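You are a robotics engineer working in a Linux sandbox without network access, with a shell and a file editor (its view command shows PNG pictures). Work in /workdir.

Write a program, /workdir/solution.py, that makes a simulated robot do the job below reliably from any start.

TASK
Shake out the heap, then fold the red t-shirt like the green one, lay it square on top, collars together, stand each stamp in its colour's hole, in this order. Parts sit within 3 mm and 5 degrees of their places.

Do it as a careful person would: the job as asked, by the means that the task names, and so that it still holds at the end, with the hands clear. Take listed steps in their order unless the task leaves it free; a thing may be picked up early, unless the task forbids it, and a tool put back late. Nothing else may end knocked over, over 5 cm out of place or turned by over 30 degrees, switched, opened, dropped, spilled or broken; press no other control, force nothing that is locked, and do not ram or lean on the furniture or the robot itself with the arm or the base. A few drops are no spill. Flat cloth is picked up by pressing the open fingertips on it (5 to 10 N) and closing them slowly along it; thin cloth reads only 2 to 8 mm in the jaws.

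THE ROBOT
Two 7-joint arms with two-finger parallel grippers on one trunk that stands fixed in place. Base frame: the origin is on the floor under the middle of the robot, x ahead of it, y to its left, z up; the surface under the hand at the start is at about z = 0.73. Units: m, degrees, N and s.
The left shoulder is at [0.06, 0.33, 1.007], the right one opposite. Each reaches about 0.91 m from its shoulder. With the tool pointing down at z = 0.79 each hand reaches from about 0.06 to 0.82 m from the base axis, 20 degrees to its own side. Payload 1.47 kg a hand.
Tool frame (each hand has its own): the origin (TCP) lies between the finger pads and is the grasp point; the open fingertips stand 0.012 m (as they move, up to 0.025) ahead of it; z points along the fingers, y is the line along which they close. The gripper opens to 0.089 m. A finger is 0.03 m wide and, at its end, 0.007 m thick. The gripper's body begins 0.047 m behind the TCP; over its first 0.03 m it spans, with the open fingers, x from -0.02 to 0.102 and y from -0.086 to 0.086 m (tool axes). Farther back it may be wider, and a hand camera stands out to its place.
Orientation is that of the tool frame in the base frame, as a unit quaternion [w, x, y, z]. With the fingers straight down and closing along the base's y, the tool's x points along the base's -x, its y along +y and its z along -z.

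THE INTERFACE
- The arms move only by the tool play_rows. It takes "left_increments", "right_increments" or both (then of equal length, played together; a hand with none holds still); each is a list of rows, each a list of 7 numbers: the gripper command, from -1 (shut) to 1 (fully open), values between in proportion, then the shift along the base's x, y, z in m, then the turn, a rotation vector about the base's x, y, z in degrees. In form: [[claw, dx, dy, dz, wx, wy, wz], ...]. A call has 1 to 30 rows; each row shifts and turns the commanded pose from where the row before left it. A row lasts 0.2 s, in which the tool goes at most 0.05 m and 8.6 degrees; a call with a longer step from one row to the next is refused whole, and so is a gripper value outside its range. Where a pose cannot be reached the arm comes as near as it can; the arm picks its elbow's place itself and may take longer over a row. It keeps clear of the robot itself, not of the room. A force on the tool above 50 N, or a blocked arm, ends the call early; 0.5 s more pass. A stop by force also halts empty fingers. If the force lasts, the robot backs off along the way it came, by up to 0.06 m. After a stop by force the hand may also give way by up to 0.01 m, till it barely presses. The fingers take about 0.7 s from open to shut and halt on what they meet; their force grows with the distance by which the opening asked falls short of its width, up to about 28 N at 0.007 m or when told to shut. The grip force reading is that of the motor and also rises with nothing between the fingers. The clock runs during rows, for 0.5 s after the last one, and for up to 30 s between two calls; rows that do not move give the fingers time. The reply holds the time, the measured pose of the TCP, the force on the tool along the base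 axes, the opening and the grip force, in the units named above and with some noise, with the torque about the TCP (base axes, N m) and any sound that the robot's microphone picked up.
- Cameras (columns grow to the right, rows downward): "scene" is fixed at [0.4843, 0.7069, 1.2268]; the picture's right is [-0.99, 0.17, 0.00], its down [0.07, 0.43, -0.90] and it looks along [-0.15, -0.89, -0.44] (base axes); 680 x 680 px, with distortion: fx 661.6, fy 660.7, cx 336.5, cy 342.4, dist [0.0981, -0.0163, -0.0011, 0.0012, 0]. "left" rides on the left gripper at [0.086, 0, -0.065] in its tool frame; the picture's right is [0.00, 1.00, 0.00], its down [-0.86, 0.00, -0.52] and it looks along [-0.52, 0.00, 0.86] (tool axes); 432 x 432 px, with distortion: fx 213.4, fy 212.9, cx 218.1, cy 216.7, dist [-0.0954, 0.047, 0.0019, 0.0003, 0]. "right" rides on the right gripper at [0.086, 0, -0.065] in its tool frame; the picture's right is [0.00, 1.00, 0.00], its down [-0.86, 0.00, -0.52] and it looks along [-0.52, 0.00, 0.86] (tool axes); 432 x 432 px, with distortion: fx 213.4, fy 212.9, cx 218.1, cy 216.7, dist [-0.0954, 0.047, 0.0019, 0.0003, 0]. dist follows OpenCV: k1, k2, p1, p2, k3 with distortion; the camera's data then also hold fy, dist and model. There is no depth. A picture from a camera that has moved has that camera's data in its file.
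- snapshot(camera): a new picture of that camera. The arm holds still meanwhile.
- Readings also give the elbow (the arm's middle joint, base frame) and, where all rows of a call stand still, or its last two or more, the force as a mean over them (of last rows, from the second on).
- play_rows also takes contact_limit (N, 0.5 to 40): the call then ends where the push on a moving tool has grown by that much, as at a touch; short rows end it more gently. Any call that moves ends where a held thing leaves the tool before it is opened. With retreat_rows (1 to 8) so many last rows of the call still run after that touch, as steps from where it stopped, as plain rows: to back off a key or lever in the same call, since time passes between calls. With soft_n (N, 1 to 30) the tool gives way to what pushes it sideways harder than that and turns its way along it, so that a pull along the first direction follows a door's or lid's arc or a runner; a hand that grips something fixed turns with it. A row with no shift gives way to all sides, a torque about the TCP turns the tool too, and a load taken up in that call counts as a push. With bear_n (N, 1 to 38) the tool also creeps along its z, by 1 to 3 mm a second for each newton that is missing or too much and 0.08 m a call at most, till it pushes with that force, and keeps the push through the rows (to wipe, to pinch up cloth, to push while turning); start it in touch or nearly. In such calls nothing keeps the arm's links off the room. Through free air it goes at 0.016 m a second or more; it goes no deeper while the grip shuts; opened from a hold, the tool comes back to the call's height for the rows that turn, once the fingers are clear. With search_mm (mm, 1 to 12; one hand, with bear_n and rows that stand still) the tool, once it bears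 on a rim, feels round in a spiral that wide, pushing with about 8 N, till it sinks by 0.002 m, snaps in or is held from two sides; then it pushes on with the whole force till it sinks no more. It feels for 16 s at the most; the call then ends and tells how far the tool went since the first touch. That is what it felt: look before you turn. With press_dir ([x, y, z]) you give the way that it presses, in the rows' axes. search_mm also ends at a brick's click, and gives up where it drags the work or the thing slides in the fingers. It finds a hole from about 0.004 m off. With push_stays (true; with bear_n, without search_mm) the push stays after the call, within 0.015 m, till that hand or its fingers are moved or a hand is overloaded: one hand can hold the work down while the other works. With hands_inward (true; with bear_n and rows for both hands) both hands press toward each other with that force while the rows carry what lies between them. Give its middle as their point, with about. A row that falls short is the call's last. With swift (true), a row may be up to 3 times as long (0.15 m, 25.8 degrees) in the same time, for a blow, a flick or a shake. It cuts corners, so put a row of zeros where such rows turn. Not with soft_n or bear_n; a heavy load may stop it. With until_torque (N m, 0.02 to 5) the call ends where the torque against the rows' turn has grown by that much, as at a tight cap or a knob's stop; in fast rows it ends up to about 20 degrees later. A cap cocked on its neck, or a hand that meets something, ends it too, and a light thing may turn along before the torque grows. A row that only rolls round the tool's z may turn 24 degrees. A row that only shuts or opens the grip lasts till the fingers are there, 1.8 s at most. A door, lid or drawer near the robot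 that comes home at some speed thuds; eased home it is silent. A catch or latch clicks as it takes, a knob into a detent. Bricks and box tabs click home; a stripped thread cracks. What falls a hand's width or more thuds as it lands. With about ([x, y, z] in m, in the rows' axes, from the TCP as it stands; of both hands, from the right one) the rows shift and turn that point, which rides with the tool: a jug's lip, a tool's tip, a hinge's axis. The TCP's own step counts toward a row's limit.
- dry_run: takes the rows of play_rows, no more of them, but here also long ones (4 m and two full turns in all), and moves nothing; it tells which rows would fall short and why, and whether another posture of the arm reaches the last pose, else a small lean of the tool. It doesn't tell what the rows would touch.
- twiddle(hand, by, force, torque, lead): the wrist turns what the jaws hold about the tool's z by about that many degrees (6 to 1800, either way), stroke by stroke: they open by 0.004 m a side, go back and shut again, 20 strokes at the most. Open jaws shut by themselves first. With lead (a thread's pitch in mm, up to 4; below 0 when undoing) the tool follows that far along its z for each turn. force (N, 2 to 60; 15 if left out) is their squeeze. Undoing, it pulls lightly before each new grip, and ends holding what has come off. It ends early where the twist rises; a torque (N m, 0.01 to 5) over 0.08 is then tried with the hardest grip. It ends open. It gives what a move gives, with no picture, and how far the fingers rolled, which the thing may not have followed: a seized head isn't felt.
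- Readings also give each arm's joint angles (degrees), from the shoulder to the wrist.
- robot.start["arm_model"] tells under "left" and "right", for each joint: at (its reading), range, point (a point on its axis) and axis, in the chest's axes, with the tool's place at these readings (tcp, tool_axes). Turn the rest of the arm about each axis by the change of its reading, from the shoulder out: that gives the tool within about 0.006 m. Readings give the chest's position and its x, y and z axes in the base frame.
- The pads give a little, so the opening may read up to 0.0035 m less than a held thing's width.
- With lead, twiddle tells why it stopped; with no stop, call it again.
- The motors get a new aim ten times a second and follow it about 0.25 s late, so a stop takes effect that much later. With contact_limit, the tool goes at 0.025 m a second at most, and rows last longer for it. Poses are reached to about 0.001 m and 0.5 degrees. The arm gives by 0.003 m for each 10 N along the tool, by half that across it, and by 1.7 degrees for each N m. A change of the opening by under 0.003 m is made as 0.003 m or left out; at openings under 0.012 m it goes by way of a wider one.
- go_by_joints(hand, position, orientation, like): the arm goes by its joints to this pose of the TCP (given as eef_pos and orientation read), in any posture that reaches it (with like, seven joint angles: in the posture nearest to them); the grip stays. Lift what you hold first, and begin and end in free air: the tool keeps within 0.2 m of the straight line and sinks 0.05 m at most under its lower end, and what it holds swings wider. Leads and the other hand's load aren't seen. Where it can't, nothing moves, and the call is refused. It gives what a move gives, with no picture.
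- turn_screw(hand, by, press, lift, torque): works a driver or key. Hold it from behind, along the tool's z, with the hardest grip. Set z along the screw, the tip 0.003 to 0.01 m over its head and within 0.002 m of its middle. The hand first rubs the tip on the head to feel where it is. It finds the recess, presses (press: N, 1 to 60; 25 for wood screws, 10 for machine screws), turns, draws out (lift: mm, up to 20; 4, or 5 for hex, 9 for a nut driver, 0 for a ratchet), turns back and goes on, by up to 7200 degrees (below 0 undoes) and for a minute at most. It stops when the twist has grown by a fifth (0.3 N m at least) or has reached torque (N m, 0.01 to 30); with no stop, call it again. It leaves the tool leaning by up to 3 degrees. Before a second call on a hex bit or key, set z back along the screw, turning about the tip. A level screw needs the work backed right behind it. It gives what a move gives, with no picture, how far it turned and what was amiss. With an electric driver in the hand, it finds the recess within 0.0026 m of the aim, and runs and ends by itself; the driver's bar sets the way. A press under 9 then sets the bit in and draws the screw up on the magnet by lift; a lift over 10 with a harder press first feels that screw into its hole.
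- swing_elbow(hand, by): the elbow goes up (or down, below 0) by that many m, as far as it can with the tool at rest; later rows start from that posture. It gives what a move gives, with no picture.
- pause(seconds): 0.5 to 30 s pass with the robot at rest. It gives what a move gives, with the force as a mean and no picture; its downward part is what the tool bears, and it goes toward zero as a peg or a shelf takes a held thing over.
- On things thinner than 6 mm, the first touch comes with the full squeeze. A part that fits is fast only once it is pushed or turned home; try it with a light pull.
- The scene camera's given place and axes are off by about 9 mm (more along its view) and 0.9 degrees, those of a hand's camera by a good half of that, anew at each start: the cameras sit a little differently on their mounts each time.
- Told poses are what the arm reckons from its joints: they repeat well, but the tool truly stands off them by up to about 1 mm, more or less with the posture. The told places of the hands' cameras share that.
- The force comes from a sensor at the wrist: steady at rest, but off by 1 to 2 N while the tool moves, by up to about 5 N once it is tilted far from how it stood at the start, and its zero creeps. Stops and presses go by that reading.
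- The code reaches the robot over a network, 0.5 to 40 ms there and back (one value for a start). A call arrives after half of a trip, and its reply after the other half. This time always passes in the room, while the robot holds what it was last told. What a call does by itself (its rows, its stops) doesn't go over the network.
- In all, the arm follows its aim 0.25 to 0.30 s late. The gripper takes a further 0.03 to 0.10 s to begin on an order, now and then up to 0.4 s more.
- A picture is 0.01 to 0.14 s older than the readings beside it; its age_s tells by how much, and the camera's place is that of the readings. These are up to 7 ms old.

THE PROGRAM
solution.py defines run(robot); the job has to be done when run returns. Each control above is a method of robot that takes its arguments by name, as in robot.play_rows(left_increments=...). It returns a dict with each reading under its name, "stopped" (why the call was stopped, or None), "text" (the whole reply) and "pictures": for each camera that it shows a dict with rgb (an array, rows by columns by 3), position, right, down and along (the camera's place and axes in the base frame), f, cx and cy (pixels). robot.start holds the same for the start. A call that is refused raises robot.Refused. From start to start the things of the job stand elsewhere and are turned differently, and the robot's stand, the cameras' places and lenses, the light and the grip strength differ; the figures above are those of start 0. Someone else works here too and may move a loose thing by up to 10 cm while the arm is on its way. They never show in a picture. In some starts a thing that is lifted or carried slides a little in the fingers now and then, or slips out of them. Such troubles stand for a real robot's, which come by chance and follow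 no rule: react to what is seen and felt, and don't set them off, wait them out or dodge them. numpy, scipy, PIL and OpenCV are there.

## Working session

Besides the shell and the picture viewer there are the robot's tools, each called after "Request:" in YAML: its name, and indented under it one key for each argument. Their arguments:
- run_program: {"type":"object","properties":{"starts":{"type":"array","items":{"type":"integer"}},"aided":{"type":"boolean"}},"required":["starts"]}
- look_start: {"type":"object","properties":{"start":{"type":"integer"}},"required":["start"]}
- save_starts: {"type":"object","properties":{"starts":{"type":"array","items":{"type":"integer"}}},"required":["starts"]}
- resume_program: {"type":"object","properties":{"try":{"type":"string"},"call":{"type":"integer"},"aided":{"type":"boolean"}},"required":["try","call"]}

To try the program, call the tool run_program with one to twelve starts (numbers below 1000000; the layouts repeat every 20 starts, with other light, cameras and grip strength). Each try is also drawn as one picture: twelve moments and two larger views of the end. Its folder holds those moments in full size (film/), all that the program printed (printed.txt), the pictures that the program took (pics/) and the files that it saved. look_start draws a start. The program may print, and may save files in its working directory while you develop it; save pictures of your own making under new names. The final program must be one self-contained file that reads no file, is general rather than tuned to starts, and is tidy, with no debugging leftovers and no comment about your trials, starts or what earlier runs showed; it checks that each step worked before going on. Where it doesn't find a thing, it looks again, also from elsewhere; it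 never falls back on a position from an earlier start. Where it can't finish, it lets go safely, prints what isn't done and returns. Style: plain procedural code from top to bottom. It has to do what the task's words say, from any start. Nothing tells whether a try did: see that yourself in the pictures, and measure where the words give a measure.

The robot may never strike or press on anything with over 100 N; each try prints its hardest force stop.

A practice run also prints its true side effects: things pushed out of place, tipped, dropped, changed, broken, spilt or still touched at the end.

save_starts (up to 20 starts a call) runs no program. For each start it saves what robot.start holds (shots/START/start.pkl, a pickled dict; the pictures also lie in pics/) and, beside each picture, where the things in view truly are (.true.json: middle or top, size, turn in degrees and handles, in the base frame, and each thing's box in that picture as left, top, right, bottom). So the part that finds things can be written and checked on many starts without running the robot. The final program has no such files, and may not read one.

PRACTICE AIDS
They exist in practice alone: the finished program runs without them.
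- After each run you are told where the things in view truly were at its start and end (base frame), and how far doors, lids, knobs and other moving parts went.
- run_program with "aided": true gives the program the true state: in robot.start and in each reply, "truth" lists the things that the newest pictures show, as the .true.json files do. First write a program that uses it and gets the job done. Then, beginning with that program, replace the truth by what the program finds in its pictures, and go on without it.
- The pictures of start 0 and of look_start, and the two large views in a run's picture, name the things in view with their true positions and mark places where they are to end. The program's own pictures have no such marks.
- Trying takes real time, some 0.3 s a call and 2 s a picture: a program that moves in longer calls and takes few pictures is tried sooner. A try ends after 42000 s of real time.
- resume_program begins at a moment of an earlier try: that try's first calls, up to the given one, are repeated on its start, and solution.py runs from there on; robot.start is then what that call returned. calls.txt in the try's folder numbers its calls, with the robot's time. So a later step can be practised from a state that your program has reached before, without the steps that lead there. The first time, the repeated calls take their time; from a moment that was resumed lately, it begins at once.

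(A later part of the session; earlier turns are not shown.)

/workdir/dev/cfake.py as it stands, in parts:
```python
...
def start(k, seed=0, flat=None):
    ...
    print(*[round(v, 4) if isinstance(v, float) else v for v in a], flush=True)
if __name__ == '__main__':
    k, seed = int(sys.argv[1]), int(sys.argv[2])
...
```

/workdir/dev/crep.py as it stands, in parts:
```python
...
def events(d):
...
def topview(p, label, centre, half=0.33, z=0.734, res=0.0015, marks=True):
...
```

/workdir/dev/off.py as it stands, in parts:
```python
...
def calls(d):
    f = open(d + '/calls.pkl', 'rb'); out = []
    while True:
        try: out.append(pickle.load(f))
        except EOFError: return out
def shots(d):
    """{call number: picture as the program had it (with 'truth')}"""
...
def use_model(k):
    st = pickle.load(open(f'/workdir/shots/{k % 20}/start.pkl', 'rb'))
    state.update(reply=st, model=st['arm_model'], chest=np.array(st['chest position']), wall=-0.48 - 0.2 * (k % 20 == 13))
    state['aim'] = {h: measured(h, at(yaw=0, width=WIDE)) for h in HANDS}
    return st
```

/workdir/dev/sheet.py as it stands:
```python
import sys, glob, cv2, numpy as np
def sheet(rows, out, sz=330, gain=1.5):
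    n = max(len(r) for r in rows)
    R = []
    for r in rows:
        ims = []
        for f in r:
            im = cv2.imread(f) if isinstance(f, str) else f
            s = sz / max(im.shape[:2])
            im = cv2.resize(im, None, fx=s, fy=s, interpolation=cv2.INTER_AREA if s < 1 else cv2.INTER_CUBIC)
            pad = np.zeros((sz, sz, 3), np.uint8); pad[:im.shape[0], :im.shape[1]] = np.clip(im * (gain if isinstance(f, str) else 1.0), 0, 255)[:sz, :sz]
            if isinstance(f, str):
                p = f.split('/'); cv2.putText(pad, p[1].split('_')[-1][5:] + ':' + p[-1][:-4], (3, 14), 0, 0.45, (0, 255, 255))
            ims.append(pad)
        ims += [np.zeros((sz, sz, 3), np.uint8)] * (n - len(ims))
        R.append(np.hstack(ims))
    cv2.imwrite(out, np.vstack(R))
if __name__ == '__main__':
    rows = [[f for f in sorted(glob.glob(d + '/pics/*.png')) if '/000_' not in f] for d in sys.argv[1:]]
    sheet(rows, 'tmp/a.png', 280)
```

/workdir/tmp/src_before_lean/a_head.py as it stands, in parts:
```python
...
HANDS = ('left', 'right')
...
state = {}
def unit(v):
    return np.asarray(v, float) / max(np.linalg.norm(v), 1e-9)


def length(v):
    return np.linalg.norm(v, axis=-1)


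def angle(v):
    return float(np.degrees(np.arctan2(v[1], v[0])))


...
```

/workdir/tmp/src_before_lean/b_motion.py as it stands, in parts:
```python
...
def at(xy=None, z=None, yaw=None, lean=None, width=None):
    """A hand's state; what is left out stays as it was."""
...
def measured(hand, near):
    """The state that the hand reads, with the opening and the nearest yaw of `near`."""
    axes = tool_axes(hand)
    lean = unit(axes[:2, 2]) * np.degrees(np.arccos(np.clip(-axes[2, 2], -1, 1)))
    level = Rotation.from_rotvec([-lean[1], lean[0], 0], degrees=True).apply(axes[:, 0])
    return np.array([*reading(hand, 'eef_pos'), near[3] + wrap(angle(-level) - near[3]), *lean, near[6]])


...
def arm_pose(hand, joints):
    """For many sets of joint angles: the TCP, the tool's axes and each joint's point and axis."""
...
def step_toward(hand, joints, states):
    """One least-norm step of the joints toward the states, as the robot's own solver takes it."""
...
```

```bash
cd /workdir; for d in runs/025_*; do echo "== $d  real $(grep -E '\* (began|ended)' $d/log.txt | awk '{a[NR]=$3} END{printf "%d", a[2]-a[1]}')  slips $(grep -c 'held thing left' $d/log.txt) thuds $(grep -c 'thud' $d/log.txt) refused $(grep -c REFUSED $d/log.txt)"; grep -E "LAID" $d/log.txt | cut -c1-200; grep -E '^   >' $d/log.txt | grep -v "changed by as much" | cut -c1-110 | sed -E 's/row [0-9]+/row N/' | sort | uniq -c | sort -rn | head -6; done
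```

```text
== runs/025_start140  real 2973  slips 0 thuds 0 refused 0
  * LAID [ 0.16  0.06  0.04  0.75  0.3   0.85 -0.68  0.61] [ 0.0012  0.0022 -0.0007 -0.0011] [0.1919 0.2279] [0.015  0.0111]
== runs/025_start141  real 3839  slips 4 thuds 1 refused 0
  * LAID [0.53 0.39 0.03 0.89 1.21 0.53 0.38 0.56] [-0.0009 -0.006   0.0074  0.0018] [0.196  0.2224] [-0.004 -0.011]
  * LAID [0.26 0.39 0.18 0.83 0.4  0.14 0.09 0.66] [ 0.003   0.0036  0.0036 -0.0026] [0.1962 0.2269] [0.0019 0.0024]
      4    > stopped in row N (right hand): the held thing left the tool; the commanded pose is now the measured one
      1    > heard: thud
== runs/025_start142  real 2654  slips 0 thuds 0 refused 0
  * LAID [ 0.83  0.73  0.42  0.7   0.99  0.34 -0.14  0.64] [ 0.0007 -0.0091  0.0116  0.0063] [0.2021 0.2219] [-0.0017 -0.0073]
== runs/025_start143  real 7798  slips 0 thuds 0 refused 0
  * LAID [1.52 2.38 0.16 1.3  1.44 0.25 0.1  0.77] [ 0.0191 -0.0019  0.0213  0.0023] [0.2302 0.2281] [-0.0044 -0.0032]
  * LAID [ 0.82  0.49  0.31  0.76  0.59  0.44 -0.04  0.51] [-0.0031 -0.0093  0.0115  0.0046] [0.1981 0.2229] [ 0.0041 -0.0087]
      1    > left hand out of reach, approached as far as the arm can: row N (row 3: the arm is stretched; short by 0.
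== runs/025_start144  real 2812  slips 1 thuds 0 refused 0
  * LAID [ 0.67  0.26  0.62  0.79  0.56  0.11 -0.12  0.6 ] [-0.0089  0.0002  0.0094  0.    ] [0.1924 0.2223] [0.0017 0.0018]
      1    > stopped in row N (right hand): the held thing left the tool; the commanded pose is now the measured one
== runs/025_start145  real 2028  slips 0 thuds 0 refused 0
  * LAID [ 0.5   0.08  0.49  0.81  0.6   0.68 -0.56  0.62] [-0.007  -0.0036  0.0053  0.0019] [0.1893 0.2252] [0.0145 0.0037]
    106    > stops so far: 1
      1    > the right forearm leant on something, up to 50 N
      1    > stopped in row N (right hand): the arm was blocked (forearm on something outside); the commanded pose is
== runs/025_start146  real 3110  slips 0 thuds 0 refused 0
  * LAID [0.52 0.41 0.05 0.92 1.78 0.52 0.79 0.62] [-0.0004  0.0016  0.0073  0.0018] [0.1961 0.2305] [-0.0075 -0.0087]
  * LAID [0.54 0.57 0.14 0.75 0.82 0.48 0.45 0.52] [ 0.0013  0.0076 -0.0045  0.0012] [0.1844 0.2366] [0.0103 0.0017]
== runs/025_start147  real 2585  slips 0 thuds 0 refused 0
  * LAID [ 0.68  0.99  0.03  0.86  0.41  0.58 -0.77  0.54] [ 0.0073 -0.0006  0.0096 -0.0007] [0.2062 0.2256] [0.0084 0.0095]
== runs/025_start148  real 7963  slips 0 thuds 0 refused 0
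  * LAID [1.53 1.28 1.1  1.09 0.83 0.98 0.13 0.76] [-0.0032  0.0002  0.0214 -0.0004] [0.2115 0.2237] [ 0.0215 -0.0014]
  * LAID [0.24 0.16 0.27 0.65 0.2  0.22 0.17 0.58] [-0.001   0.0004  0.0033 -0.0034] [0.1925 0.2243] [ 0.0045 -0.0018]
== runs/025_start149  real 5860  slips 0 thuds 0 refused 0
  * LAID [0.95 1.03 0.35 0.77 0.61 0.96 0.47 0.79] [ 0.0133 -0.0041  0.0035 -0.0003] [0.2068 0.2248] [ 0.0186 -0.0102]
  * LAID [3.98 3.85 1.1  2.18 1.84 0.52 0.3  0.64] [0.0133 0.0149 0.0558 0.0049] [0.2549 0.2616] [0.0033 0.0109]
  * LAID [0.7  0.88 0.3  0.81 1.43 0.45 0.1  0.58] [0.0051 0.0098 0.0094 0.001 ] [0.2045 0.2364] [0.0051 0.0085]
  * LAID [0.53 0.65 0.45 0.66 0.75 0.28 0.45 0.55] [ 0.0012 -0.0001  0.0074  0.0037] [0.1984 0.2291] [ 0.0018 -0.0059]
      1    > the right tool went since the first touch: [-0.0073, 0.0011, -0.0185]
      1    > stopped in row N (right hand): it sank and bears again, or is held from two sides; the commanded pose is 
== runs/025_start150  real 3983  slips 0 thuds 0 refused 0
  * LAID [1.68 1.39 0.88 1.08 1.58 0.5  0.11 0.69] [ 0.0011  0.0123  0.0235 -0.    ] [0.2131 0.2371] [0.0001 0.0109]
  * LAID [ 0.84  0.74  0.49  0.56  1.04  0.42 -0.22  0.73] [-0.0089 -0.0118  0.0033  0.0021] [0.1864 0.216 ] [ 0.0017 -0.009 ]
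== runs/025_start153  real 8776  slips 0 thuds 0 refused 0
  * LAID [ 1.22  1.62  0.56  0.9   0.66  0.19 -0.02  0.85] [ 0.0171 -0.0044  0.0096 -0.0048] [0.215  0.2142] [-0.0012 -0.0041]
  * LAID [0.53 0.41 0.77 0.9  0.81 0.39 0.05 0.76] [-0.001  -0.0067  0.0074 -0.0057] [0.1945 0.2201] [-0.0047 -0.0073]
```

```bash
cd /workdir; n=$(grep -n "forearm leant" runs/025_start145/log.txt | head -1 | cut -d: -f1); sed -n "$((n-22)),$((n+25))p" runs/025_start145/log.txt | grep -v "stops so far" | cut -c1-330; grep "wall" runs/025_start145/log.txt; cat runs/025_start145/printed.txt
```

```text
  * match orange [0.89, 0.53, 0.52]
  * match red [0.89, 0.41, 0.42]
  * stamps ['purple', 'blue', 'green', 'yellow', 'orange', 'red'] {'purple': (array([ 0.6175, -0.2549]), array([0., 0., 1.])), 'blue': (array([ 0.6589, -0.3769]), array([0., 0., 1.])), 'green': (array([ 0.6634, -0.1954]), array([0., 0., 1.])), 'yellow': (array([ 0.6716, -0.2835]), array([0., 0., 1.])), 'orange': (array([ 0.6067,
#309 go_by_joints n=0 t=493.6 dt=2.3 real=1 | r [ 0.3891 -0.1264  0.8692] w=0.0887 F=[0.3, -0.4, 0.5] J=[-28, -14, 59, 142, 17, 47, 19]
#310 play_rows n=3 t=494.7 dt=1.1 real=1 | r [ 0.3891 -0.126   0.8402] w=0.0887 F=[0.6, -0.6, 0.4] J=[-31, -8, 63, 144, 11, 40, 24]
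#311 SNAP right
#312 play_rows n=26 t=500.5 dt=5.8 real=3 | r [ 0.3892 -0.1262  0.84  ] w=0.0887 F=[0.4, -0.7, 0.3] J=[-9, -5, 41, 144, 5, 39, -152]
#313 SNAP right
  * sight in 0.0243 [array([ 0.3905, -0.1268]), array([ 0.3888, -0.1272])]
#314 play_rows n=2 t=501.5 dt=1.0 real=1 | r [ 0.3891 -0.1263  0.8699] w=0.0887 F=[0.4, -0.8, 0.2] J=[-12, -10, 44, 142, 10, 46, -156]
#315 go_by_joints n=0 t=505.4 dt=3.9 real=2 | r [ 0.5196 -0.2701  1.1195] w=0.0887 F=[0.4, -0.8, 0.2] J=[-6, -2, 14, 94, 0, 88, 7]
  * stamp purple (array([ 0.6175, -0.2549]), array([0., 0., 1.])) 0.015 [  0.6175  -0.2549   0.837  255.      -3.1058 -11.5911   0.044 ] [  0.2514  -0.1265   0.786  180.0084 -12.      -0.0018   0.044 ] [ 52.  35. -51.  95.  30.  64. -82.]
#316 play_rows n=1 t=508.3 dt=2.9 real=1 | r [ 0.5196 -0.2697  1.1195] w=0.0439 F=[0.3, -0.8, 0.3] J=[-6, -2, 14, 94, 0, 88, 7]
#317 go_by_joints n=0 t=510.7 dt=2.4 real=2 | r [ 0.6282 -0.2165  0.89  ] w=0.0439 F=[0.3, -0.8, 0.4] J=[49, 34, -47, 96, 27, 63, -81]
#318 play_rows n=4 t=512.1 dt=1.4 real=1 | r [ 0.6275 -0.2163  0.8368] w=0.0439 F=[0.4, -0.8, 0.2] J=[47, 37, -44, 99, 30, 56, -82]
#319 SNAP right
  * match purple [0.88, 0.58, 0.59]
  * close look (array([ 0.6179, -0.2555]), array([0., 0., 1.]))
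#320 play_rows n=2 t=513.2 dt=1.1 real=1 | r [ 0.6178 -0.2552  0.8375] w=0.0439 F=[0.3, -0.5, 0.5] J=[52, 41, -50, 97, 22, 61, -78]
#321 play_rows n=3 t=516.0 dt=2.8 real=1 | r [ 0.6177 -0.2556  0.782 ] w=0.0439 F=[0.5, -0.6, 0.4] J=[49, 46, -45, 99, 25, 54, -79]
#322 play_rows n=1 t=517.1 dt=1.1 real=1 | r [ 0.6175 -0.2557  0.7818] w=0.022 F=[0.4, -0.6, 0.6] J=[49, 46, -45, 99, 25, 54, -79]
#323 play_rows n=24 t=522.6 dt=5.5 real=5 | r [ 0.2501 -0.0662  0.8599] w=0.022 F=[0.5, -0.6, 0.4] J=[102, -21, -53, 148, -10, 52, 58]
   > the right forearm leant on something, up to 50 N
   > stopped in row 22 (right hand): the arm was blocked (forearm on something outside); the commanded pose is now the measured one
#324 play_rows n=18 t=527.0 dt=4.4 real=3 | r [ 0.6175 -0.2564  0.8601] w=0.022 F=[0.2, -0.8, 0.4] J=[51, 38, -49, 96, 19, 63, -77]
#325 play_rows n=1 t=528.5 dt=1.5 real=1 | r [ 0.6189 -0.2552  0.8127] w=0.022 F=[0.4, -0.7, 0.4] J=[49, 42, -46, 98, 21, 57, -78]
#326 play_rows n=8 t=530.7 dt=2.2 real=2 | r [ 0.6186 -0.2563  0.7816] w=0.022 F=[0.1, -0.9, 1.1] J=[48, 45, -44, 99, 24, 54, -79]
   > stopped in row 8 (right hand): the force on the tool changed by as much as was asked; the commanded pose now lies on the row's line, as far along as the tool got
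#327 play_rows n=8 t=534.2 dt=3.5 real=2 | r [ 0.6178 -0.2563  0.8585] w=0.0376 F=[0.5, -0.7, 0.7] J=[50, 38, -48, 96, 18, 62, -77]
#328 play_rows n=2 t=535.2 dt=1.0 real=1 | r [ 0.6179 -0.2558  0.8688] w=0.0376 F=[0.4, -0.9, 0.5] J=[51, 38, -49, 96, 18, 64, -77]
#329 go_by_joints n=0 t=537.6 dt=2.4 real=2 | r [ 0.5204 -0.2693  1.1202] w=0.0376 F=[0.2, -0.8, 0.5] J=[14, -2, -6, 94, 0, 88, 8]
  * look right [ 0.3665 -0.1265] 0.0392 [  0.3113  -0.1632   1.089  213.5979  12.4941   8.3004   0.0888] [-15. -57.  27. 138.  30.  83. -31.]
#330 play_rows n=1 t=538.8 dt=1.2 real=1 | r [ 0.5206 -0.2694  1.1201] w=0.0887 F=[0.4, -0.9, 0.4] J=[14, -2, -6, 94, 0, 88, 8]
#331 go_by_joints n=0 t=541.4 dt=2.6 real=1 | r [ 0.311  -0.163   1.0893] w=0.0887 F=[0.6, -0.9, 0.2] J=[-16, -57, 28, 138, 31, 83, -31]
#332 play_rows n=2 t=542.3 dt=0.9 real=0 | r [ 0.311  -0.163   1.0892] w=0.0887 F=[0.6, -0.9, 0.2] J=[-16, -57, 28, 138, 31, 83, -31]
#333 SNAP right
#334 go_by_joints n=0 t=545.0 dt=2.7 real=1 | r [ 0.5193 -0.2704  1.1208] w=0.0887 F=[0.4, -0.9, 0.3] J=[6, -2, 2, 94, 0, 88, 7]
  * wall -0.4839
Done: the red t-shirt lies folded on the green one and the stamps stand in their holes.
```

```bash
cd /workdir; cat > tmp/c50.py <<'E'
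"""Final piles of runs: c50.py size cols RUN..."""
import sys; sys.path.insert(0,'/workdir/dev')
from crep import *
ims=[]
for run in sys.argv[3:]:
  for d in sorted(glob.glob(f'runs/{run}_start*')):
    if not os.path.exists(d+'/calls.pkl'): continue
    ev=events(d); reds=[n for n,lab in ev if lab.startswith('seen red')]
    if not reds: continue
    S=shots(d)
    for m in reds[-1:]:
        c=np.mean(list(S[m]['rings'].values()),0)-(0,0.14)
        im,pix=topview(S[m],f"{run}/{d.split('start')[1]}",c,0.16,0.766,0.0007,marks=False)
        ims.append(np.uint8(255*(im/255.)**0.75))
cols=int(sys.argv[2]); sheet([ims[i:i+cols] for i in range(0,len(ims),cols)],'tmp/a.png',int(sys.argv[1]))
E
python3 tmp/c50.py 400 4 025
```

```text
(no output)
```

View /workdir/tmp/a.png

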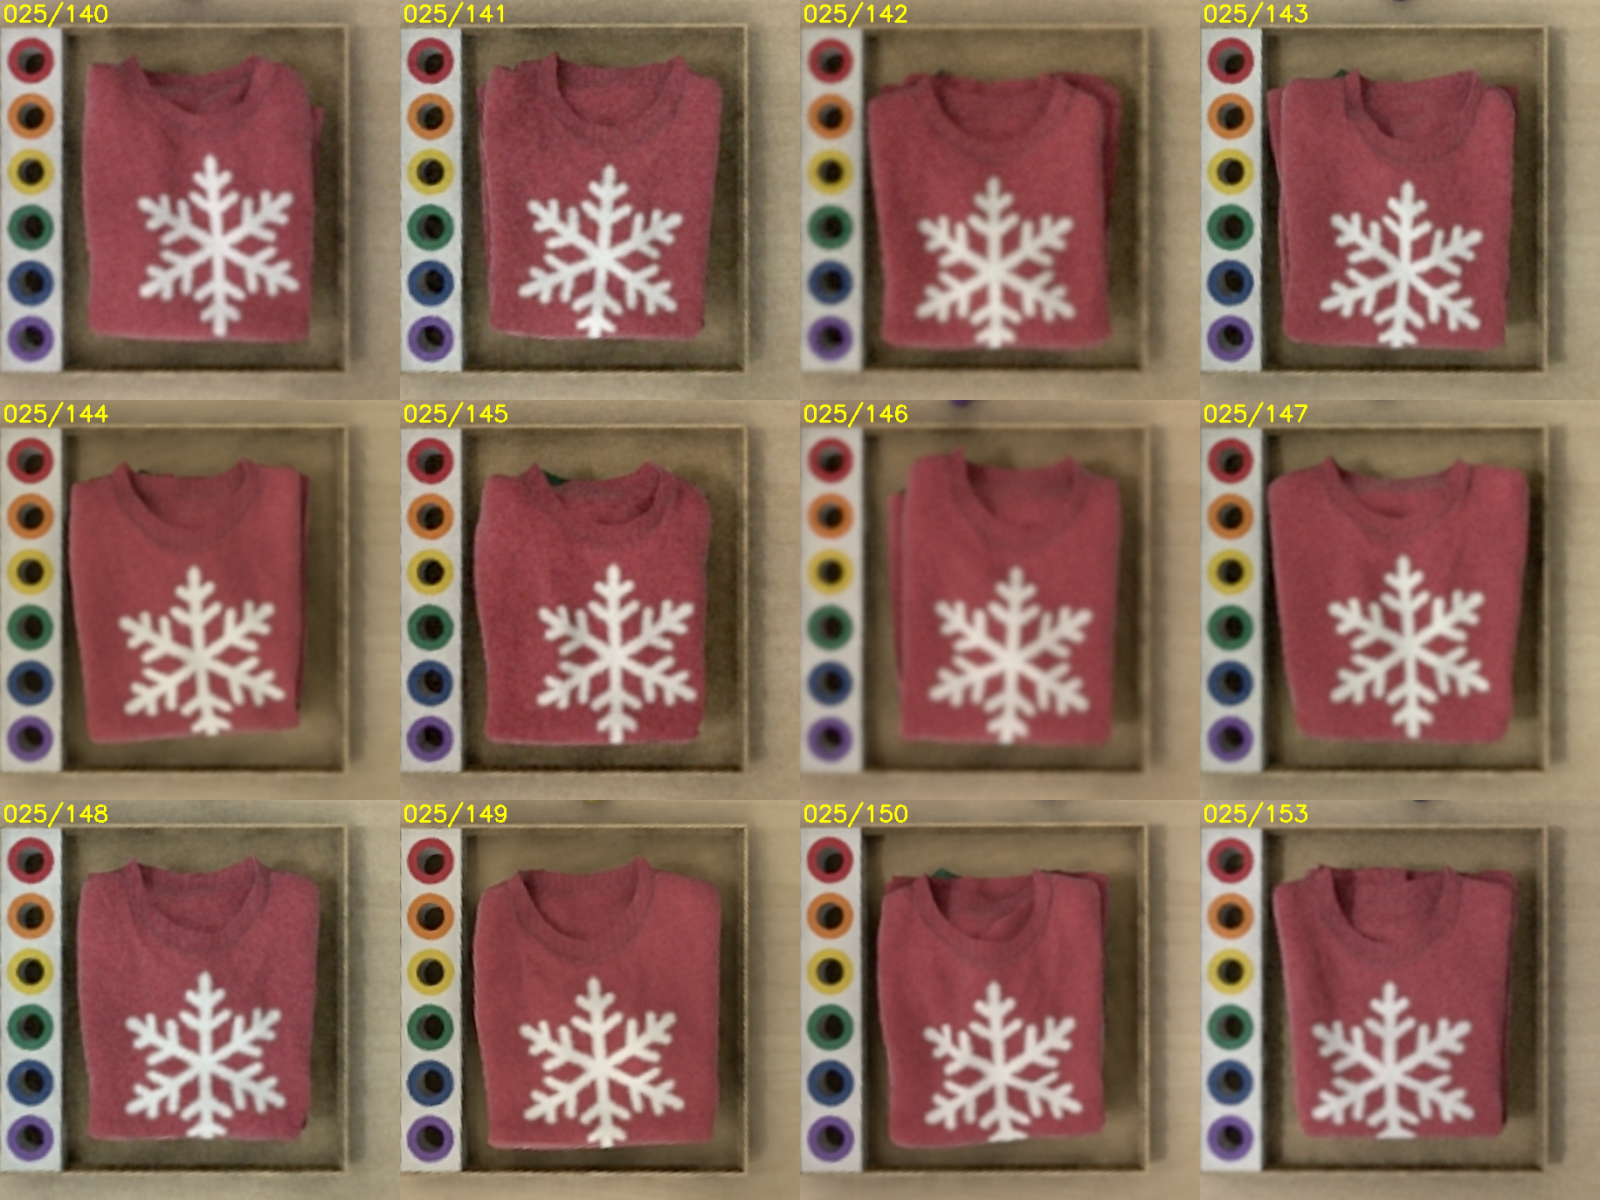

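```bash
cd /workdir; cat dev/off.py; sed -n 1,60p dev/kfake.py; python3 - <<'E'
import sys; sys.path.insert(0,'dev')
from off import calls
C=calls('runs/025_start145')
for n in (322,323):
    r=C[n-1][2]; print(n, r['right_elbow'], r['right_joint angles'], r['right_eef_pos'])
print(C[322][2]['text'])
import numpy as np
np.set_printoptions(precision=3,suppress=True,linewidth=200)
print(np.array(C[322][1]['right_increments']))
E
```

```text
"""Offline access to the program's functions and to saved pictures."""
import sys, glob, json, pickle, os
sys.path.insert(0, '/workdir/dev')
import numpy as np, cv2
np.set_printoptions(precision=4, suppress=True, linewidth=220)
def note(*a, **k): pass
for _f in sorted(glob.glob('/workdir/src/*.py')):
    exec(compile(open(_f).read(), _f, 'exec'))
from sheet import sheet
def load(path, mount=np.zeros(6)):
    path = path[:-4] if path.endswith('.png') else path
    p = json.load(open(path + '.json'))
    p = {k: (np.array(v) if isinstance(v, list) else v) for k, v in p.items()}
    p['rgb'] = cv2.imread(path + '.png')[:, :, ::-1].copy()
    p['told'] = p['position'], np.array([p['right'], p['down'], p['along']])
    return corrected(p, mount)
def bgr(rgb, gain=None):
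    gain = gain or 130 / max(np.percentile(rgb.max(-1), 70), 1)
    return np.clip(rgb[..., ::-1] * gain, 0, 255).astype(np.uint8).copy()
def calls(d):
    f = open(d + '/calls.pkl', 'rb'); out = []
    while True:
        try: out.append(pickle.load(f))
        except EOFError: return out
def shots(d):
    """{call number: picture as the program had it (with 'truth')}"""
    cs = calls(d); files = [f for f in sorted(glob.glob(d + '/pics/*.png'), key=lambda f: int(os.path.basename(f).split('_')[0])) if '/000_' not in f]
    out = {}
    snaps = [(i + 1, c) for i, c in enumerate(cs) if c[0] == 'snapshot']
    for (n, c), f in zip(snaps, files):
        cam = c[1]['camera']; st = c[3]
        p = load(f, st['mount'].get(cam, np.zeros(6))); p['white'] = (st['white'] or {}).get(cam); p['cam'] = cam
        p['truth'] = {t['name']: t for t in c[2].get('truth', [])}; p['rings'] = st['rings']
        out[n] = p
    return out
def use_model(k):
    st = pickle.load(open(f'/workdir/shots/{k % 20}/start.pkl', 'rb'))
    state.update(reply=st, model=st['arm_model'], chest=np.array(st['chest position']), wall=-0.48 - 0.2 * (k % 20 == 13))
    state['aim'] = {h: measured(h, at(yaw=0, width=WIDE)) for h in HANDS}
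    return st
"""Kinematic stand-in robot on top of the program's own arm model (no pictures of its own)."""
import copy
from off import *
class Refused(Exception): pass
class KFake:
    Refused = Refused
    def __init__(s, k):
        s.start = pickle.load(open(f'/workdir/shots/{k}/start.pkl', 'rb'))
        s.r = {a: copy.deepcopy(b) for a, b in s.start.items() if a not in ('pictures', 'arm_model')}
        state.update(model=s.start['arm_model'], chest=np.array(s.start['chest position']))
        s.q = {h: np.array(s.r[h + '_joint angles'])[None] for h in HANDS}
        s.p = {h: np.array(s.r[h + '_eef_pos'], float) for h in HANDS}
        s.R = {h: Rotation.from_quat(np.roll(s.r[h + '_orientation'], -1)) for h in HANDS}
        s.w = {h: WIDE for h in HANDS}
        s.worst = []
    def state_of(s, h):
        axes = s.R[h].as_matrix()
        lean = unit(axes[:2, 2]) * np.degrees(np.arccos(np.clip(-axes[2, 2], -1, 1)))
        level = Rotation.from_rotvec([-lean[1], lean[0], 0], degrees=True).apply(axes[:, 0])
        return np.array([[*s.p[h], angle(-level), *lean, 0]])
    def reply(s, text='', stopped=None):
        r = s.r = dict(s.r, text=text, stopped=stopped)
        for h in HANDS:
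            r[h + '_eef_pos'] = s.p[h].tolist(); r[h + '_orientation'] = np.roll(s.R[h].as_quat(), 1).tolist()
            r[h + '_joint angles'] = s.q[h][0].tolist(); r[h + '_elbow'] = arm_pose(h, s.q[h])[2][0, 3].tolist(); r[h + '_width'] = s.width(h)
        return r
    def width(s, h): return max(s.w[h], 0.004)
    def row(s, kw): pass
    def play_rows(s, left_increments=None, right_increments=None, swift=False, **kw):
        rows = {h: r for h, r in zip(HANDS, (left_increments, right_increments)) if r}
        n = len(next(iter(rows.values()))); assert 1 <= n <= 30 and all(len(r) == n for r in rows.values())
        for i in range(n):
            for h in rows:
                row = np.array(rows[h][i]); f = 3 if swift else 1
                assert length(row[1:4]) <= 0.05 * f and length(row[4:]) <= 8.6 * f and -1 <= row[0] <= 1, row
                s.p[h] = s.p[h] + row[1:4]; s.R[h] = Rotation.from_rotvec(row[4:], degrees=True) * s.R[h]; s.w[h] = (row[0] + 1) * WIDE / 2
                for _ in range(2): s.q[h] = step_toward(h, s.q[h], s.state_of(h))
            b = {h: arm_balls(h, s.q[h]) for h in HANDS}
            apart = (length(b['left'][0][0][:, None] - b['right'][0][0]) - BALL_RADII - BALL_RADII[:, None]).min()
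            s.worst.append((b['left'][1][0], b['right'][1][0], apart, max(length(b[h][0][0, -1] - s.p[h]) for h in HANDS)))
            if min(s.worst[-1][:3]) < -0.003 or s.worst[-1][3] > 0.01:
                f = sys._getframe(); names = []
                while f: names.append(f.f_code.co_name); f = f.f_back
                if names[3:6] != getattr(s, 'told', None): print('   !!', np.round(s.worst[-1], 3), names[3:6], s.p['left'], s.p['right'], s.q['left'].round(), s.q['right'].round())
                s.told = names[3:6]
            s.r['t'] += 0.2
            stop = s.row(dict(kw, swift=swift))
            if stop: return s.reply('', stop)
        s.r['t'] += 0.5
        return s.reply()
    def go_by_joints(s, hand, position, orientation, like):
        s.p[hand] = np.array(position); s.R[hand] = Rotation.from_quat(np.roll(orientation, -1)); s.q[hand] = np.array(like)[None]
        s.r['t'] += 3
        return s.reply()
    def pause(s, seconds): return s.reply()
    def camera(s, h):
        p = dict(s.start['pictures'][h]); R = s.R[h].as_matrix()
        a = np.radians(31.2)
        p.update(position=s.p[h] + R @ CAMERA, right=R[:, 1], down=R @ [-np.cos(a), 0, -np.sin(a)], along=R @ [-np.sin(a), 0, np.cos(a)])
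        return p
322 [0.244, -0.178, 1.1848] [48.7, 45.7, -45.3, 98.7, 24.6, 54.4, -79.0] [0.6175, -0.2557, 0.7818]
323 [0.1158, -0.394, 1.2921] [101.9, -20.8, -52.7, 148.5, -9.5, 52.1, 57.7] [0.2501, -0.0662, 0.8599]
t: 522.6
left_eef_pos: [0.4403, 0.3988, 1.1003]
left_orientation: [0.0, 1.0, 0.001, 0.0]
left_force: [-0.2, 0.1, 0.0]
left_moment: [0.01, -0.02, 0.01]
left_width: 0.0275
left_finger_force: 0.1
left_joint angles: [-8.8, -17.5, -1.2, 112.9, -0.3, 84.6, -9.8]
left_elbow: [0.022, 0.3249, 1.302]
right_eef_pos: [0.2501, -0.0662, 0.8599]
right_orientation: [0.0, 0.995, 0.006, -0.099]
right_force: [0.5, -0.6, 0.4]
right_moment: [0.09, 0.06, -0.02]
right_width: 0.022
right_finger_force: 28.1
right_joint angles: [101.9, -20.8, -52.7, 148.5, -9.5, 52.1, 57.7]
right_elbow: [0.1158, -0.394, 1.2921]
right joints allow a turn about the tool's z of: [130.0, -280.0]
the right forearm leant on something, up to 50 N
chest position: [-0.0, -0.0001, 1.0068]
chest axes: [[1.0, 0.0, 0.0], [0.0, 1.0, 0.0], [0.0, 0.0, 1.0]]
stops so far: 1
stopped in row 22 (right hand): the arm was blocked (forearm on something outside); the commanded pose is now the measured one
[[-1.     0.     0.     0.026  0.     0.     0.   ]
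 [-1.     0.     0.     0.026  0.     0.     0.   ]
 [-1.     0.     0.     0.026  0.     0.     0.   ]
 [-1.    -0.004  0.034  0.     0.     0.     0.   ]
 [-1.    -0.004  0.034  0.     0.     0.     0.   ]
 [-1.    -0.004  0.034  0.     0.     0.     0.   ]
 [-1.    -0.004  0.034  0.     0.     0.     0.   ]
 [-1.    -0.004  0.034  0.     0.     0.     0.   ]
 [-1.    -0.004  0.034  0.     0.     0.     0.   ]
 [-1.    -0.035 -0.     0.     0.693 -0.551 -7.468]
 [-1.    -0.035 -0.     0.     0.576 -0.401 -7.487]
 [-1.    -0.035 -0.     0.     0.46  -0.25  -7.502]
 [-1.    -0.035 -0.     0.     0.343 -0.099 -7.511]
 [-1.    -0.035 -0.     0.     0.226  0.053 -7.516]
 [-1.    -0.035 -0.     0.     0.11   0.205 -7.516]
 [-1.    -0.035 -0.     0.    -0.007  0.357 -7.511]
 [-1.    -0.035 -0.     0.    -0.122  0.509 -7.502]
 [-1.    -0.035 -0.     0.    -0.238  0.661 -7.487]
 [-1.    -0.035 -0.     0.    -0.353  0.812 -7.468]
 [-1.     0.    -0.024  0.     0.     0.     0.   ]
 [-1.     0.    -0.024  0.     0.     0.     0.   ]
 [-1.     0.    -0.024  0.     0.     0.     0.   ]
 [-1.     0.     0.     0.     0.     0.     0.   ]
 [-1.     0.     0.     0.     0.     0.     0.   ]]
```

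```bash
cd /workdir; cat > tmp/k1.py <<'E'
import sys; sys.path.insert(0,'/workdir/dev')
from off import *
import off
def st_of(r,h):
    state['reply']=r
    return measured(h,at(yaw=0,width=0))
def replay(h,q,r,rows,sub=2,trace=False):
    p=np.array(r[h+'_eef_pos'],float); R=Rotation.from_quat(np.roll(r[h+'_orientation'],-1)); q=np.array(q,float)[None]; out=[]
    for row in np.array(rows):
        for k in range(sub):
            p=p+row[1:4]/sub; R=Rotation.from_rotvec(row[4:]/sub,degrees=True)*R
            axes=R.as_matrix(); lean = unit(axes[:2, 2]) * np.degrees(np.arccos(np.clip(-axes[2, 2], -1, 1)))
            level = Rotation.from_rotvec([-lean[1], lean[0], 0], degrees=True).apply(axes[:, 0])
            q=step_toward(h,q,np.array([[*p,angle(-level),*lean,0]]))
        out.append(q[0])
    return np.array(out)
if __name__=='__main__':
    use_model(145)
    C=calls('runs/025_start145'); r=C[321][2]
    for sub in (1,2,8):
        Q=replay('right',r['right_joint angles'],r,C[322][1]['right_increments'],sub)
        E=arm_pose('right',Q)[2][:,3]
        print(sub, Q[-1].round(), E[-1])
    for q,e in zip(Q,E): print(q.round(),e.round(3), round(np.hypot(np.sin(np.radians(q[1])),np.cos(np.radians(q[2]))),2))
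    print(np.array(state['model']['right']['range']))
E
python3 tmp/k1.py
```

```text
1 [ 99. -39. -59. 155. -27.  60.  65.] [ 0.1297 -0.4822  1.2531]
2 [ 95. -35. -55. 155. -22.  58.  62.] [ 0.1149 -0.4689  1.2645]
8 [ 93. -33. -53. 155. -20.  57.  60.] [ 0.1082 -0.4626  1.2691]
[ 50.  43. -47.  98.  23.  57. -79.] [ 0.236 -0.182  1.196] 0.97
[ 51.  41. -49.  98.  21.  60. -78.] [ 0.229 -0.186  1.206] 0.93
[ 52.  39. -50.  96.  20.  63. -78.] [ 0.222 -0.191  1.214] 0.9
[ 54.  39. -49.  95.  20.  64. -74.] [ 0.218 -0.182  1.212] 0.91
[ 56.  40. -49.  93.  20.  66. -71.] [ 0.214 -0.173  1.208] 0.92
[ 57.  42. -48.  90.  21.  68. -68.] [ 0.212 -0.165  1.203] 0.94
[ 59.  43. -47.  87.  21.  69. -65.] [ 0.211 -0.156  1.196] 0.97
[ 59.  45. -46.  83.  22.  72. -62.] [ 0.211 -0.148  1.188] 1.0
[ 60.  47. -44.  78.  23.  74. -59.] [ 0.213 -0.14   1.177] 1.03
[ 66.  42. -47.  88.  23.  71. -52.] [ 0.186 -0.141  1.199] 0.96
[ 72.  38. -50.  96.  23.  69. -44.] [ 0.161 -0.146  1.218] 0.89
[ 79.  33. -53. 104.  24.  67. -36.] [ 0.138 -0.155  1.235] 0.81
[ 85.  28. -56. 111.  23.  64. -27.] [ 0.117 -0.169  1.251] 0.73
[ 93.  23. -60. 118.  22.  62. -17.] [ 0.099 -0.188  1.266] 0.64
[101.  18. -65. 124.  20.  60.  -6.] [ 0.085 -0.213  1.28 ] 0.52
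[111.  10. -71. 130.  15.  57.   8.] [ 0.082 -0.25   1.293] 0.36
[118.  -5. -74. 136.   1.  54.  29.] [ 0.11  -0.316  1.3  ] 0.29
[112. -14. -65. 141.  -6.  53.  46.] [ 0.123 -0.358  1.297] 0.49
[108. -19. -58. 146.  -8.  52.  58.] [ 0.124 -0.383  1.293] 0.63
[103. -24. -56. 150. -13.  53.  60.] [ 0.123 -0.412  1.286] 0.7
[ 98. -29. -54. 152. -17.  55.  60.] [ 0.118 -0.438  1.278] 0.76
[ 93. -33. -53. 155. -20.  57.  60.] [ 0.108 -0.463  1.269] 0.82
[ 93. -33. -53. 155. -20.  57.  60.] [ 0.108 -0.463  1.269] 0.82
[ 93. -33. -53. 155. -20.  57.  60.] [ 0.108 -0.463  1.269] 0.82
[[-175.  175.]
 [-116.  118.]
 [-175.  175.]
 [  -3.  181.]
 [-175.  175.]
 [ -95.  178.]
 [-175.  175.]]
```

```bash
cd /workdir; cat > tmp/k2.py <<'E'
"""k2.py RUN... : least elbow-to-wall distance by call, replayed from the real joints"""
import sys; sys.path.insert(0,'/workdir/dev'); sys.path.insert(0,'/workdir/tmp')
from k1 import *
import re
for run in sys.argv[1:]:
  for d in sorted(glob.glob(f'runs/{run}_start*')):
    if not os.path.exists(d+'/calls.pkl'): continue
    k=int(d.split('start')[1]); use_model(k); C=calls(d); last=None; out=[]
    log=open(d+'/log.txt').read(); ms=re.search(r"\* stamps ",log); first=int(re.findall(r"#(\d+) ",log[:ms.start()])[-1]) if ms and '#' in log[:ms.start()] else 10**9
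    for n,(name,kw,r,st) in enumerate(C,1):
        if 't' not in r: continue
        if name=='play_rows' and last and 'right_increments' in kw and st['wall'] is not None:
            wall=st['wall']; e0=min(last['right_elbow'][1],r['right_elbow'][1])-wall
            if len(kw['right_increments'])>=4 and not r['stopped'] or e0<0.15:
                Q=replay('right',last['right_joint angles'],last,kw['right_increments'],2)
                E=arm_pose('right',Q)[2][:,3]; sing=np.hypot(np.sin(np.radians(Q[:,1])),np.cos(np.radians(Q[:,2]))).min()
                if min(E[:,1].min()-wall,e0)<0.145: out.append(f"#{n}{'s' if n>first else 'c'} model {E[:,1].min()-wall:.3f} end {E[-1,1]-wall:.3f} real {r['right_elbow'][1]-wall:.3f} sing {sing:.2f}")
        last=r
    print(d, *out, sep='\n    ')
E
timeout 550 python3 tmp/k2.py 025 024
```

```text
runs/025_start140
runs/025_start141
runs/025_start142
runs/025_start143
    #2c model 0.130 end 0.154 real 0.155 sing 1.00
runs/025_start144
runs/025_start145
    #323s model 0.015 end 0.015 real 0.090 sing 0.20
    #324s model 0.090 end 0.293 real 0.291 sing 0.36
runs/025_start146
runs/025_start147
runs/025_start148
runs/025_start149
runs/025_start150
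runs/025_start153
runs/024_start110
```

```bash
cd /workdir; grep -l "leant\|blocked" runs/*/log.txt; for f in $(grep -l "leant" runs/*/log.txt); do echo $f; grep -B1 "leant" $f | cut -c1-220; done | tail -60
```

```text
runs/005_start0/log.txt
runs/005_start1/log.txt
runs/005_start11/log.txt
runs/005_start15/log.txt
runs/005_start16/log.txt
runs/005_start17/log.txt
runs/005_start4/log.txt
runs/005_start5/log.txt
runs/007_start0/log.txt
runs/007_start1/log.txt
runs/007_start5/log.txt
runs/009_start0/log.txt
runs/009_start8/log.txt
runs/011_start3/log.txt
runs/011_start5/log.txt
runs/011_start6/log.txt
runs/011_start7/log.txt
runs/011_start8/log.txt
runs/012_start16/log.txt
runs/013_start2/log.txt
runs/015_start65/log.txt
runs/025_start145/log.txt
runs/009_start0/log.txt
#143 play_rows n=7 t=245.0 dt=2.8 real=3 | r [ 0.5197 -0.2687  1.1197] w=0.0888 F=[0.0, 0.2, -0.4] J=[-88, 11, 103, 94, -10, 89, 16]
   > the right forearm leant on something, up to 27 N
runs/009_start8/log.txt
#69 play_rows n=9 t=134.0 dt=2.5 real=2 | r [ 0.5453 -0.2772  0.9519] w=0.044 F=[-0.2, -0.9, -0.2] J=[-55, 11, 66, 114, -13, 63, 16]
   > the right forearm leant on something, up to 78 N
--
#77 play_rows n=9 t=145.9 dt=2.4 real=1 | r [ 0.5423 -0.2761  0.957 ] w=0.0445 F=[-0.1, -0.3, -0.1] J=[-58, 10, 68, 114, -11, 64, 15]
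   > the right forearm leant on something, up to 34 N
runs/012_start16/log.txt
#233 play_rows n=14 t=440.3 dt=3.4 real=16 | l [0.4032 0.4238 0.9877] w=0.0685 F=[0.1, -0.1, -0.1] J=[-8, -23, -7, 136, -3, 67, -52] | r [ 0.3973 -0.0695  0.9991] w=0.0688 F=[0.5, 0.0, 0.7] J=[102, -19, -57, 122, -17, 70
   > the right forearm leant on something, up to 39 N
runs/013_start2/log.txt
#151 play_rows n=15 t=287.0 dt=2.7 real=6 | l [0.4268 0.433  0.9963] w=0.0705 F=[0.3, -0.3, 0.7] J=[-26, -19, 9, 131, 3, 67, 7] | r [ 0.3983 -0.0753  1.0037] w=0.07 F=[-0.5, 0.1, -0.4] J=[104, -22, -59, 121, -20, 72, -43
   > the right forearm leant on something, up to 17 N
--
#152 go_by_joints n=0 t=288.5 dt=1.5 real=1 | l [0.44   0.4    1.1002] w=0.07 F=[-0.1, -0.1, 0.0] J=[-10, -18, 0, 113, 0, 84, -23]
   > the right forearm leant on something, up to 16 N
--
#153 play_rows n=7 t=290.4 dt=1.9 real=1 | l [0.4303 0.2473 1.2251] w=0.0887 F=[0.2, 0.1, -0.3] J=[-4, -26, 11, 103, 6, 88, -6]
   > the right forearm leant on something, up to 13 N
--
#155 play_rows n=6 t=293.0 dt=2.6 real=2 | l [0.4403 0.3996 1.0998] w=0.0887 F=[0.0, 0.1, -0.3] J=[-9, -17, -1, 113, 0, 85, -23]
   > the right forearm leant on something, up to 16 N
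--
#156 go_by_joints n=0 t=297.8 dt=4.8 real=3 | l [0.4401 0.3996 1.101 ] w=0.0887 F=[0.2, -0.1, -0.3] J=[-11, -17, 0, 113, 0, 85, 15]
   > the right forearm leant on something, up to 15 N
--
#157 go_by_joints n=0 t=299.6 dt=1.8 real=1 | r [ 0.4034 -0.0807  1.0122] w=0.07 F=[-0.3, 0.0, -0.2] J=[97, -19, -54, 120, -17, 72, -46]
   > the right forearm leant on something, up to 44 N
--
#159 play_rows n=7 t=303.0 dt=1.1 real=1 | l [0.4405 0.4001 1.0993] w=0.0568 F=[-0.1, -0.1, -0.5] J=[-11, -17, 0, 113, 0, 85, 15] | r [ 0.4122 -0.0934  1.0205] w=0.056 F=[-0.2, 0.0, -0.1] J=[96, -20, -54, 119, -17, 73, -
   > the right forearm leant on something, up to 24 N
--
#160 go_by_joints n=0 t=304.7 dt=1.7 real=1 | l [0.4403 0.4004 1.0993] w=0.0568 F=[0.0, -0.1, -0.5] J=[-9, -17, -1, 113, 0, 85, -23]
   > the right forearm leant on something, up to 8 N
--
#161 play_rows n=7 t=306.6 dt=1.9 real=1 | l [0.4304 0.2471 1.2248] w=0.0887 F=[0.0, -0.1, -0.7] J=[-3, -26, 10, 102, 6, 88, -5]
   > the right forearm leant on something, up to 11 N
--
#163 play_rows n=6 t=309.2 dt=2.6 real=1 | l [0.4404 0.4    1.1004] w=0.0887 F=[-0.2, 0.1, -0.4] J=[-8, -17, -2, 113, 0, 85, -23]
   > the right forearm leant on something, up to 14 N
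--
#164 go_by_joints n=0 t=313.6 dt=4.4 real=2 | l [0.4406 0.3992 1.0999] w=0.0887 F=[-0.2, -0.2, -0.4] J=[-13, -17, 2, 113, 1, 84, 11]
   > the right forearm leant on something, up to 8 N
--
#165 go_by_joints n=0 t=314.7 dt=1.1 real=1 | r [ 0.4182 -0.1002  1.028 ] w=0.056 F=[-0.3, -0.2, 0.2] J=[93, -19, -52, 118, -17, 74, -49]
   > the right forearm leant on something, up to 18 N
--
#166 play_rows n=3 t=316.2 dt=1.5 real=1 | l [0.441  0.3994 1.1   ] w=0.04 F=[-0.3, 0.0, -0.4] J=[-12, -17, 2, 113, 1, 85, 10] | r [ 0.4177 -0.1003  1.0279] w=0.04 F=[-0.2, -0.2, 0.0] J=[93, -19, -52, 118, -17, 74, -49]
   > the right forearm leant on something, up to 17 N
--
#167 play_rows n=6 t=318.1 dt=1.9 real=1 | l [0.4408 0.3987 1.1001] w=0.0595 F=[-0.1, -0.1, -0.5] J=[-12, -17, 2, 113, 1, 84, 10] | r [ 0.4234 -0.1089  1.0359] w=0.0592 F=[-0.4, -0.5, -0.1] J=[86, -17, -47, 117, -15, 75,
   > the right forearm leant on something, up to 56 N
runs/015_start65/log.txt
#718 play_rows n=24 t=1188.0 dt=5.5 real=5 | r [ 0.2486 -0.0659  0.8595] w=0.0221 F=[-0.2, 0.3, -1.9] J=[102, -21, -53, 149, -10, 52, 58]
   > the right forearm leant on something, up to 64 N
runs/025_start145/log.txt
#323 play_rows n=24 t=522.6 dt=5.5 real=5 | r [ 0.2501 -0.0662  0.8599] w=0.022 F=[0.5, -0.6, 0.4] J=[102, -21, -53, 148, -10, 52, 58]
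   > the right forearm leant on something, up to 50 N
```

```bash
cd /workdir; cat > tmp/k3.py <<'E'
"""k3.py RUN... : model vs real by singular margin"""
import sys; sys.path.insert(0,'/workdir/dev'); sys.path.insert(0,'/workdir/tmp')
from k1 import *
import re
R=[]
for run in sys.argv[1:]:
  for d in sorted(glob.glob(f'runs/{run}_start*')):
    if not os.path.exists(d+'/calls.pkl'): continue
    k=int(d.split('start')[1]); use_model(k); C=calls(d); last=None
    log=open(d+'/log.txt').read(); ms=re.search(r"\* stamps ",log); first=int(re.findall(r"#(\d+) ",log[:ms.start()])[-1]) if ms and '#' in log[:ms.start()] else 10**9
    for n,(name,kw,r,st) in enumerate(C,1):
        if 't' not in r: continue
        for h in HANDS:
          if name=='play_rows' and last and h+'_increments' in kw and len(kw[h+'_increments'])>=8 and not r['stopped']:
            Q=replay(h,last[h+'_joint angles'],last,kw[h+'_increments'],1)
            E=arm_pose(h,Q)[2][:,3]; sing=np.hypot(np.sin(np.radians(Q[:,1])),np.cos(np.radians(Q[:,2]))).min()
            R.append((k,n,h=='right',n>first,sing,length(E[-1]-r[h+'_elbow']),E[:,1].min()-(st['wall'] or -1)))
        last=r
R=np.array(R); np.save('tmp/k3.npy',R)
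for right,stamp in ((0,0),(1,0),(1,1)):
    A=R[(R[:,2]==right)&(R[:,3]==stamp)]; print('right',right,'stamp',stamp,len(A))
    for lo,hi in ((0,.2),(.2,.25),(.25,.3),(.3,.35),(.35,.4),(.4,.5),(.5,.7),(.7,2)):
        B=A[(A[:,4]>=lo)&(A[:,4]<hi)]
        if len(B): print('  ',lo,hi,len(B),'dev med/max',np.median(B[:,5]).round(3),B[:,5].max().round(3),'wall min',B[:,6].min().round(3))
E
timeout 570 python3 tmp/k3.py 025; grep -h "\* stamp [a-z]* (" runs/025_*/log.txt | sed -E 's/.*stamp ([a-z]+) .*\)\) ([-0-9.]+) .*(\[[^]]*\])$/\1 \2 \3/' | sort | awk '{print}' | grep -E "purple|blue"
```

```text
right 0 stamp 0 731
   0.25 0.3 3 dev med/max 0.004 0.008 wall min 0.82
   0.3 0.35 12 dev med/max 0.022 0.027 wall min 0.815
   0.35 0.4 6 dev med/max 0.007 0.017 wall min 0.711
   0.4 0.5 57 dev med/max 0.004 0.027 wall min 0.654
   0.5 0.7 53 dev med/max 0.008 0.032 wall min 0.66
   0.7 2 600 dev med/max 0.003 0.11 wall min 0.635
right 1 stamp 0 592
   0 0.2 1 dev med/max 0.088 0.088 wall min 0.196
   0.2 0.25 1 dev med/max 0.044 0.044 wall min 0.199
   0.25 0.3 1 dev med/max 0.03 0.03 wall min 0.218
   0.3 0.35 4 dev med/max 0.009 0.019 wall min 0.242
   0.35 0.4 3 dev med/max 0.009 0.013 wall min 0.235
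   0.4 0.5 8 dev med/max 0.012 0.017 wall min 0.18
   0.5 0.7 14 dev med/max 0.003 0.012 wall min 0.16
   0.7 2 560 dev med/max 0.002 0.044 wall min 0.154
right 1 stamp 1 176
   0 0.2 8 dev med/max 0.04 0.339 wall min -0.004
   0.2 0.25 13 dev med/max 0.007 0.025 wall min 0.2
   0.25 0.3 10 dev med/max 0.013 0.023 wall min 0.09
   0.3 0.35 21 dev med/max 0.009 0.024 wall min 0.239
   0.35 0.4 14 dev med/max 0.004 0.017 wall min 0.239
   0.4 0.5 21 dev med/max 0.003 0.019 wall min 0.186
   0.5 0.7 32 dev med/max 0.002 0.004 wall min 0.221
   0.7 2 57 dev med/max 0.002 0.004 wall min 0.171
blue 0.0103 [  33.   11.   -1.  131.  120.   32. -141.]
blue 0.0103 [  34.   11.   -1.  131.  122.   31. -142.]
blue 0.0219 [ 45.  52. -55.  72.  41.  76. -38.]
blue 0.0222 [ 55.  42. -68.  99.  42.  68. -25.]
blue 0.0228 [ 56.  42. -68.  99.  42.  68. -23.]
blue 0.024 [ 63.  40. -73. 107.  42.  66. -26.]
blue 0.0244 [  49.   17.  -53.  117.   17.   54. -147.]
blue 0.0246 [  39.   38.  -46.   89.   29.   66. -118.]
blue 0.0247 [ 64.  41. -71. 104.  42.  67. -22.]
blue 0.0249 [ 53.  42. -69. 100.  42.  68. -28.]
blue 0.025 [ 33.  50. -57.  77.  42.  74. -54.]
blue 0.0252 [ 69.  52. -83. 106.  54.  75.  76.]
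blue 0.0254 [ 34.  50. -57.  77.  42.  74. -54.]
blue 0.0255 [ 45.  -1.   0. 131.   0.  49.   3.]
blue 0.0338 [ 15.  23. -36. 104.  16.  57. -27.]
blue 0.0384 [ 43.  18.   0. 107.   0.  55.  30.]
blue 0.0384 [-40. -38.  79. 134.  43.  62.  73.]
purple 0.015 [ 52.  35. -51.  95.  30.  64. -82.]
purple 0.0159 [ 68.  42. -69. 101.  42.  68.   2.]
purple 0.016 [  0.  35.  24.  85. -15.  64.  42.]
purple 0.0162 [ 66.  43. -67.  98.  42.  69.   2.]
purple 0.0164 [ 71.  39. -75. 109.  42.  66.  10.]
purple 0.0166 [ 65.  30. -62. 108.  31.  60. -54.]
purple 0.0167 [ 59.  42. -69. 101.  42.  68.  -8.]
purple 0.0168 [ 67.  43. -67.  98.  42.  69.   4.]
purple 0.0171 [ 67.  39. -74. 109.  42.  66.   7.]
purple 0.0173 [ 66.  40. -73. 108.  42.  66.   7.]
purple 0.0186 [  6.  47.  18.  62. -14.  72.  83.]
purple 0.0309 [ 56.  56. -76.  91.  55.  78.  18.]
purple 0.0377 [  6.  31. -27.  91.  15.  62. -10.]
```

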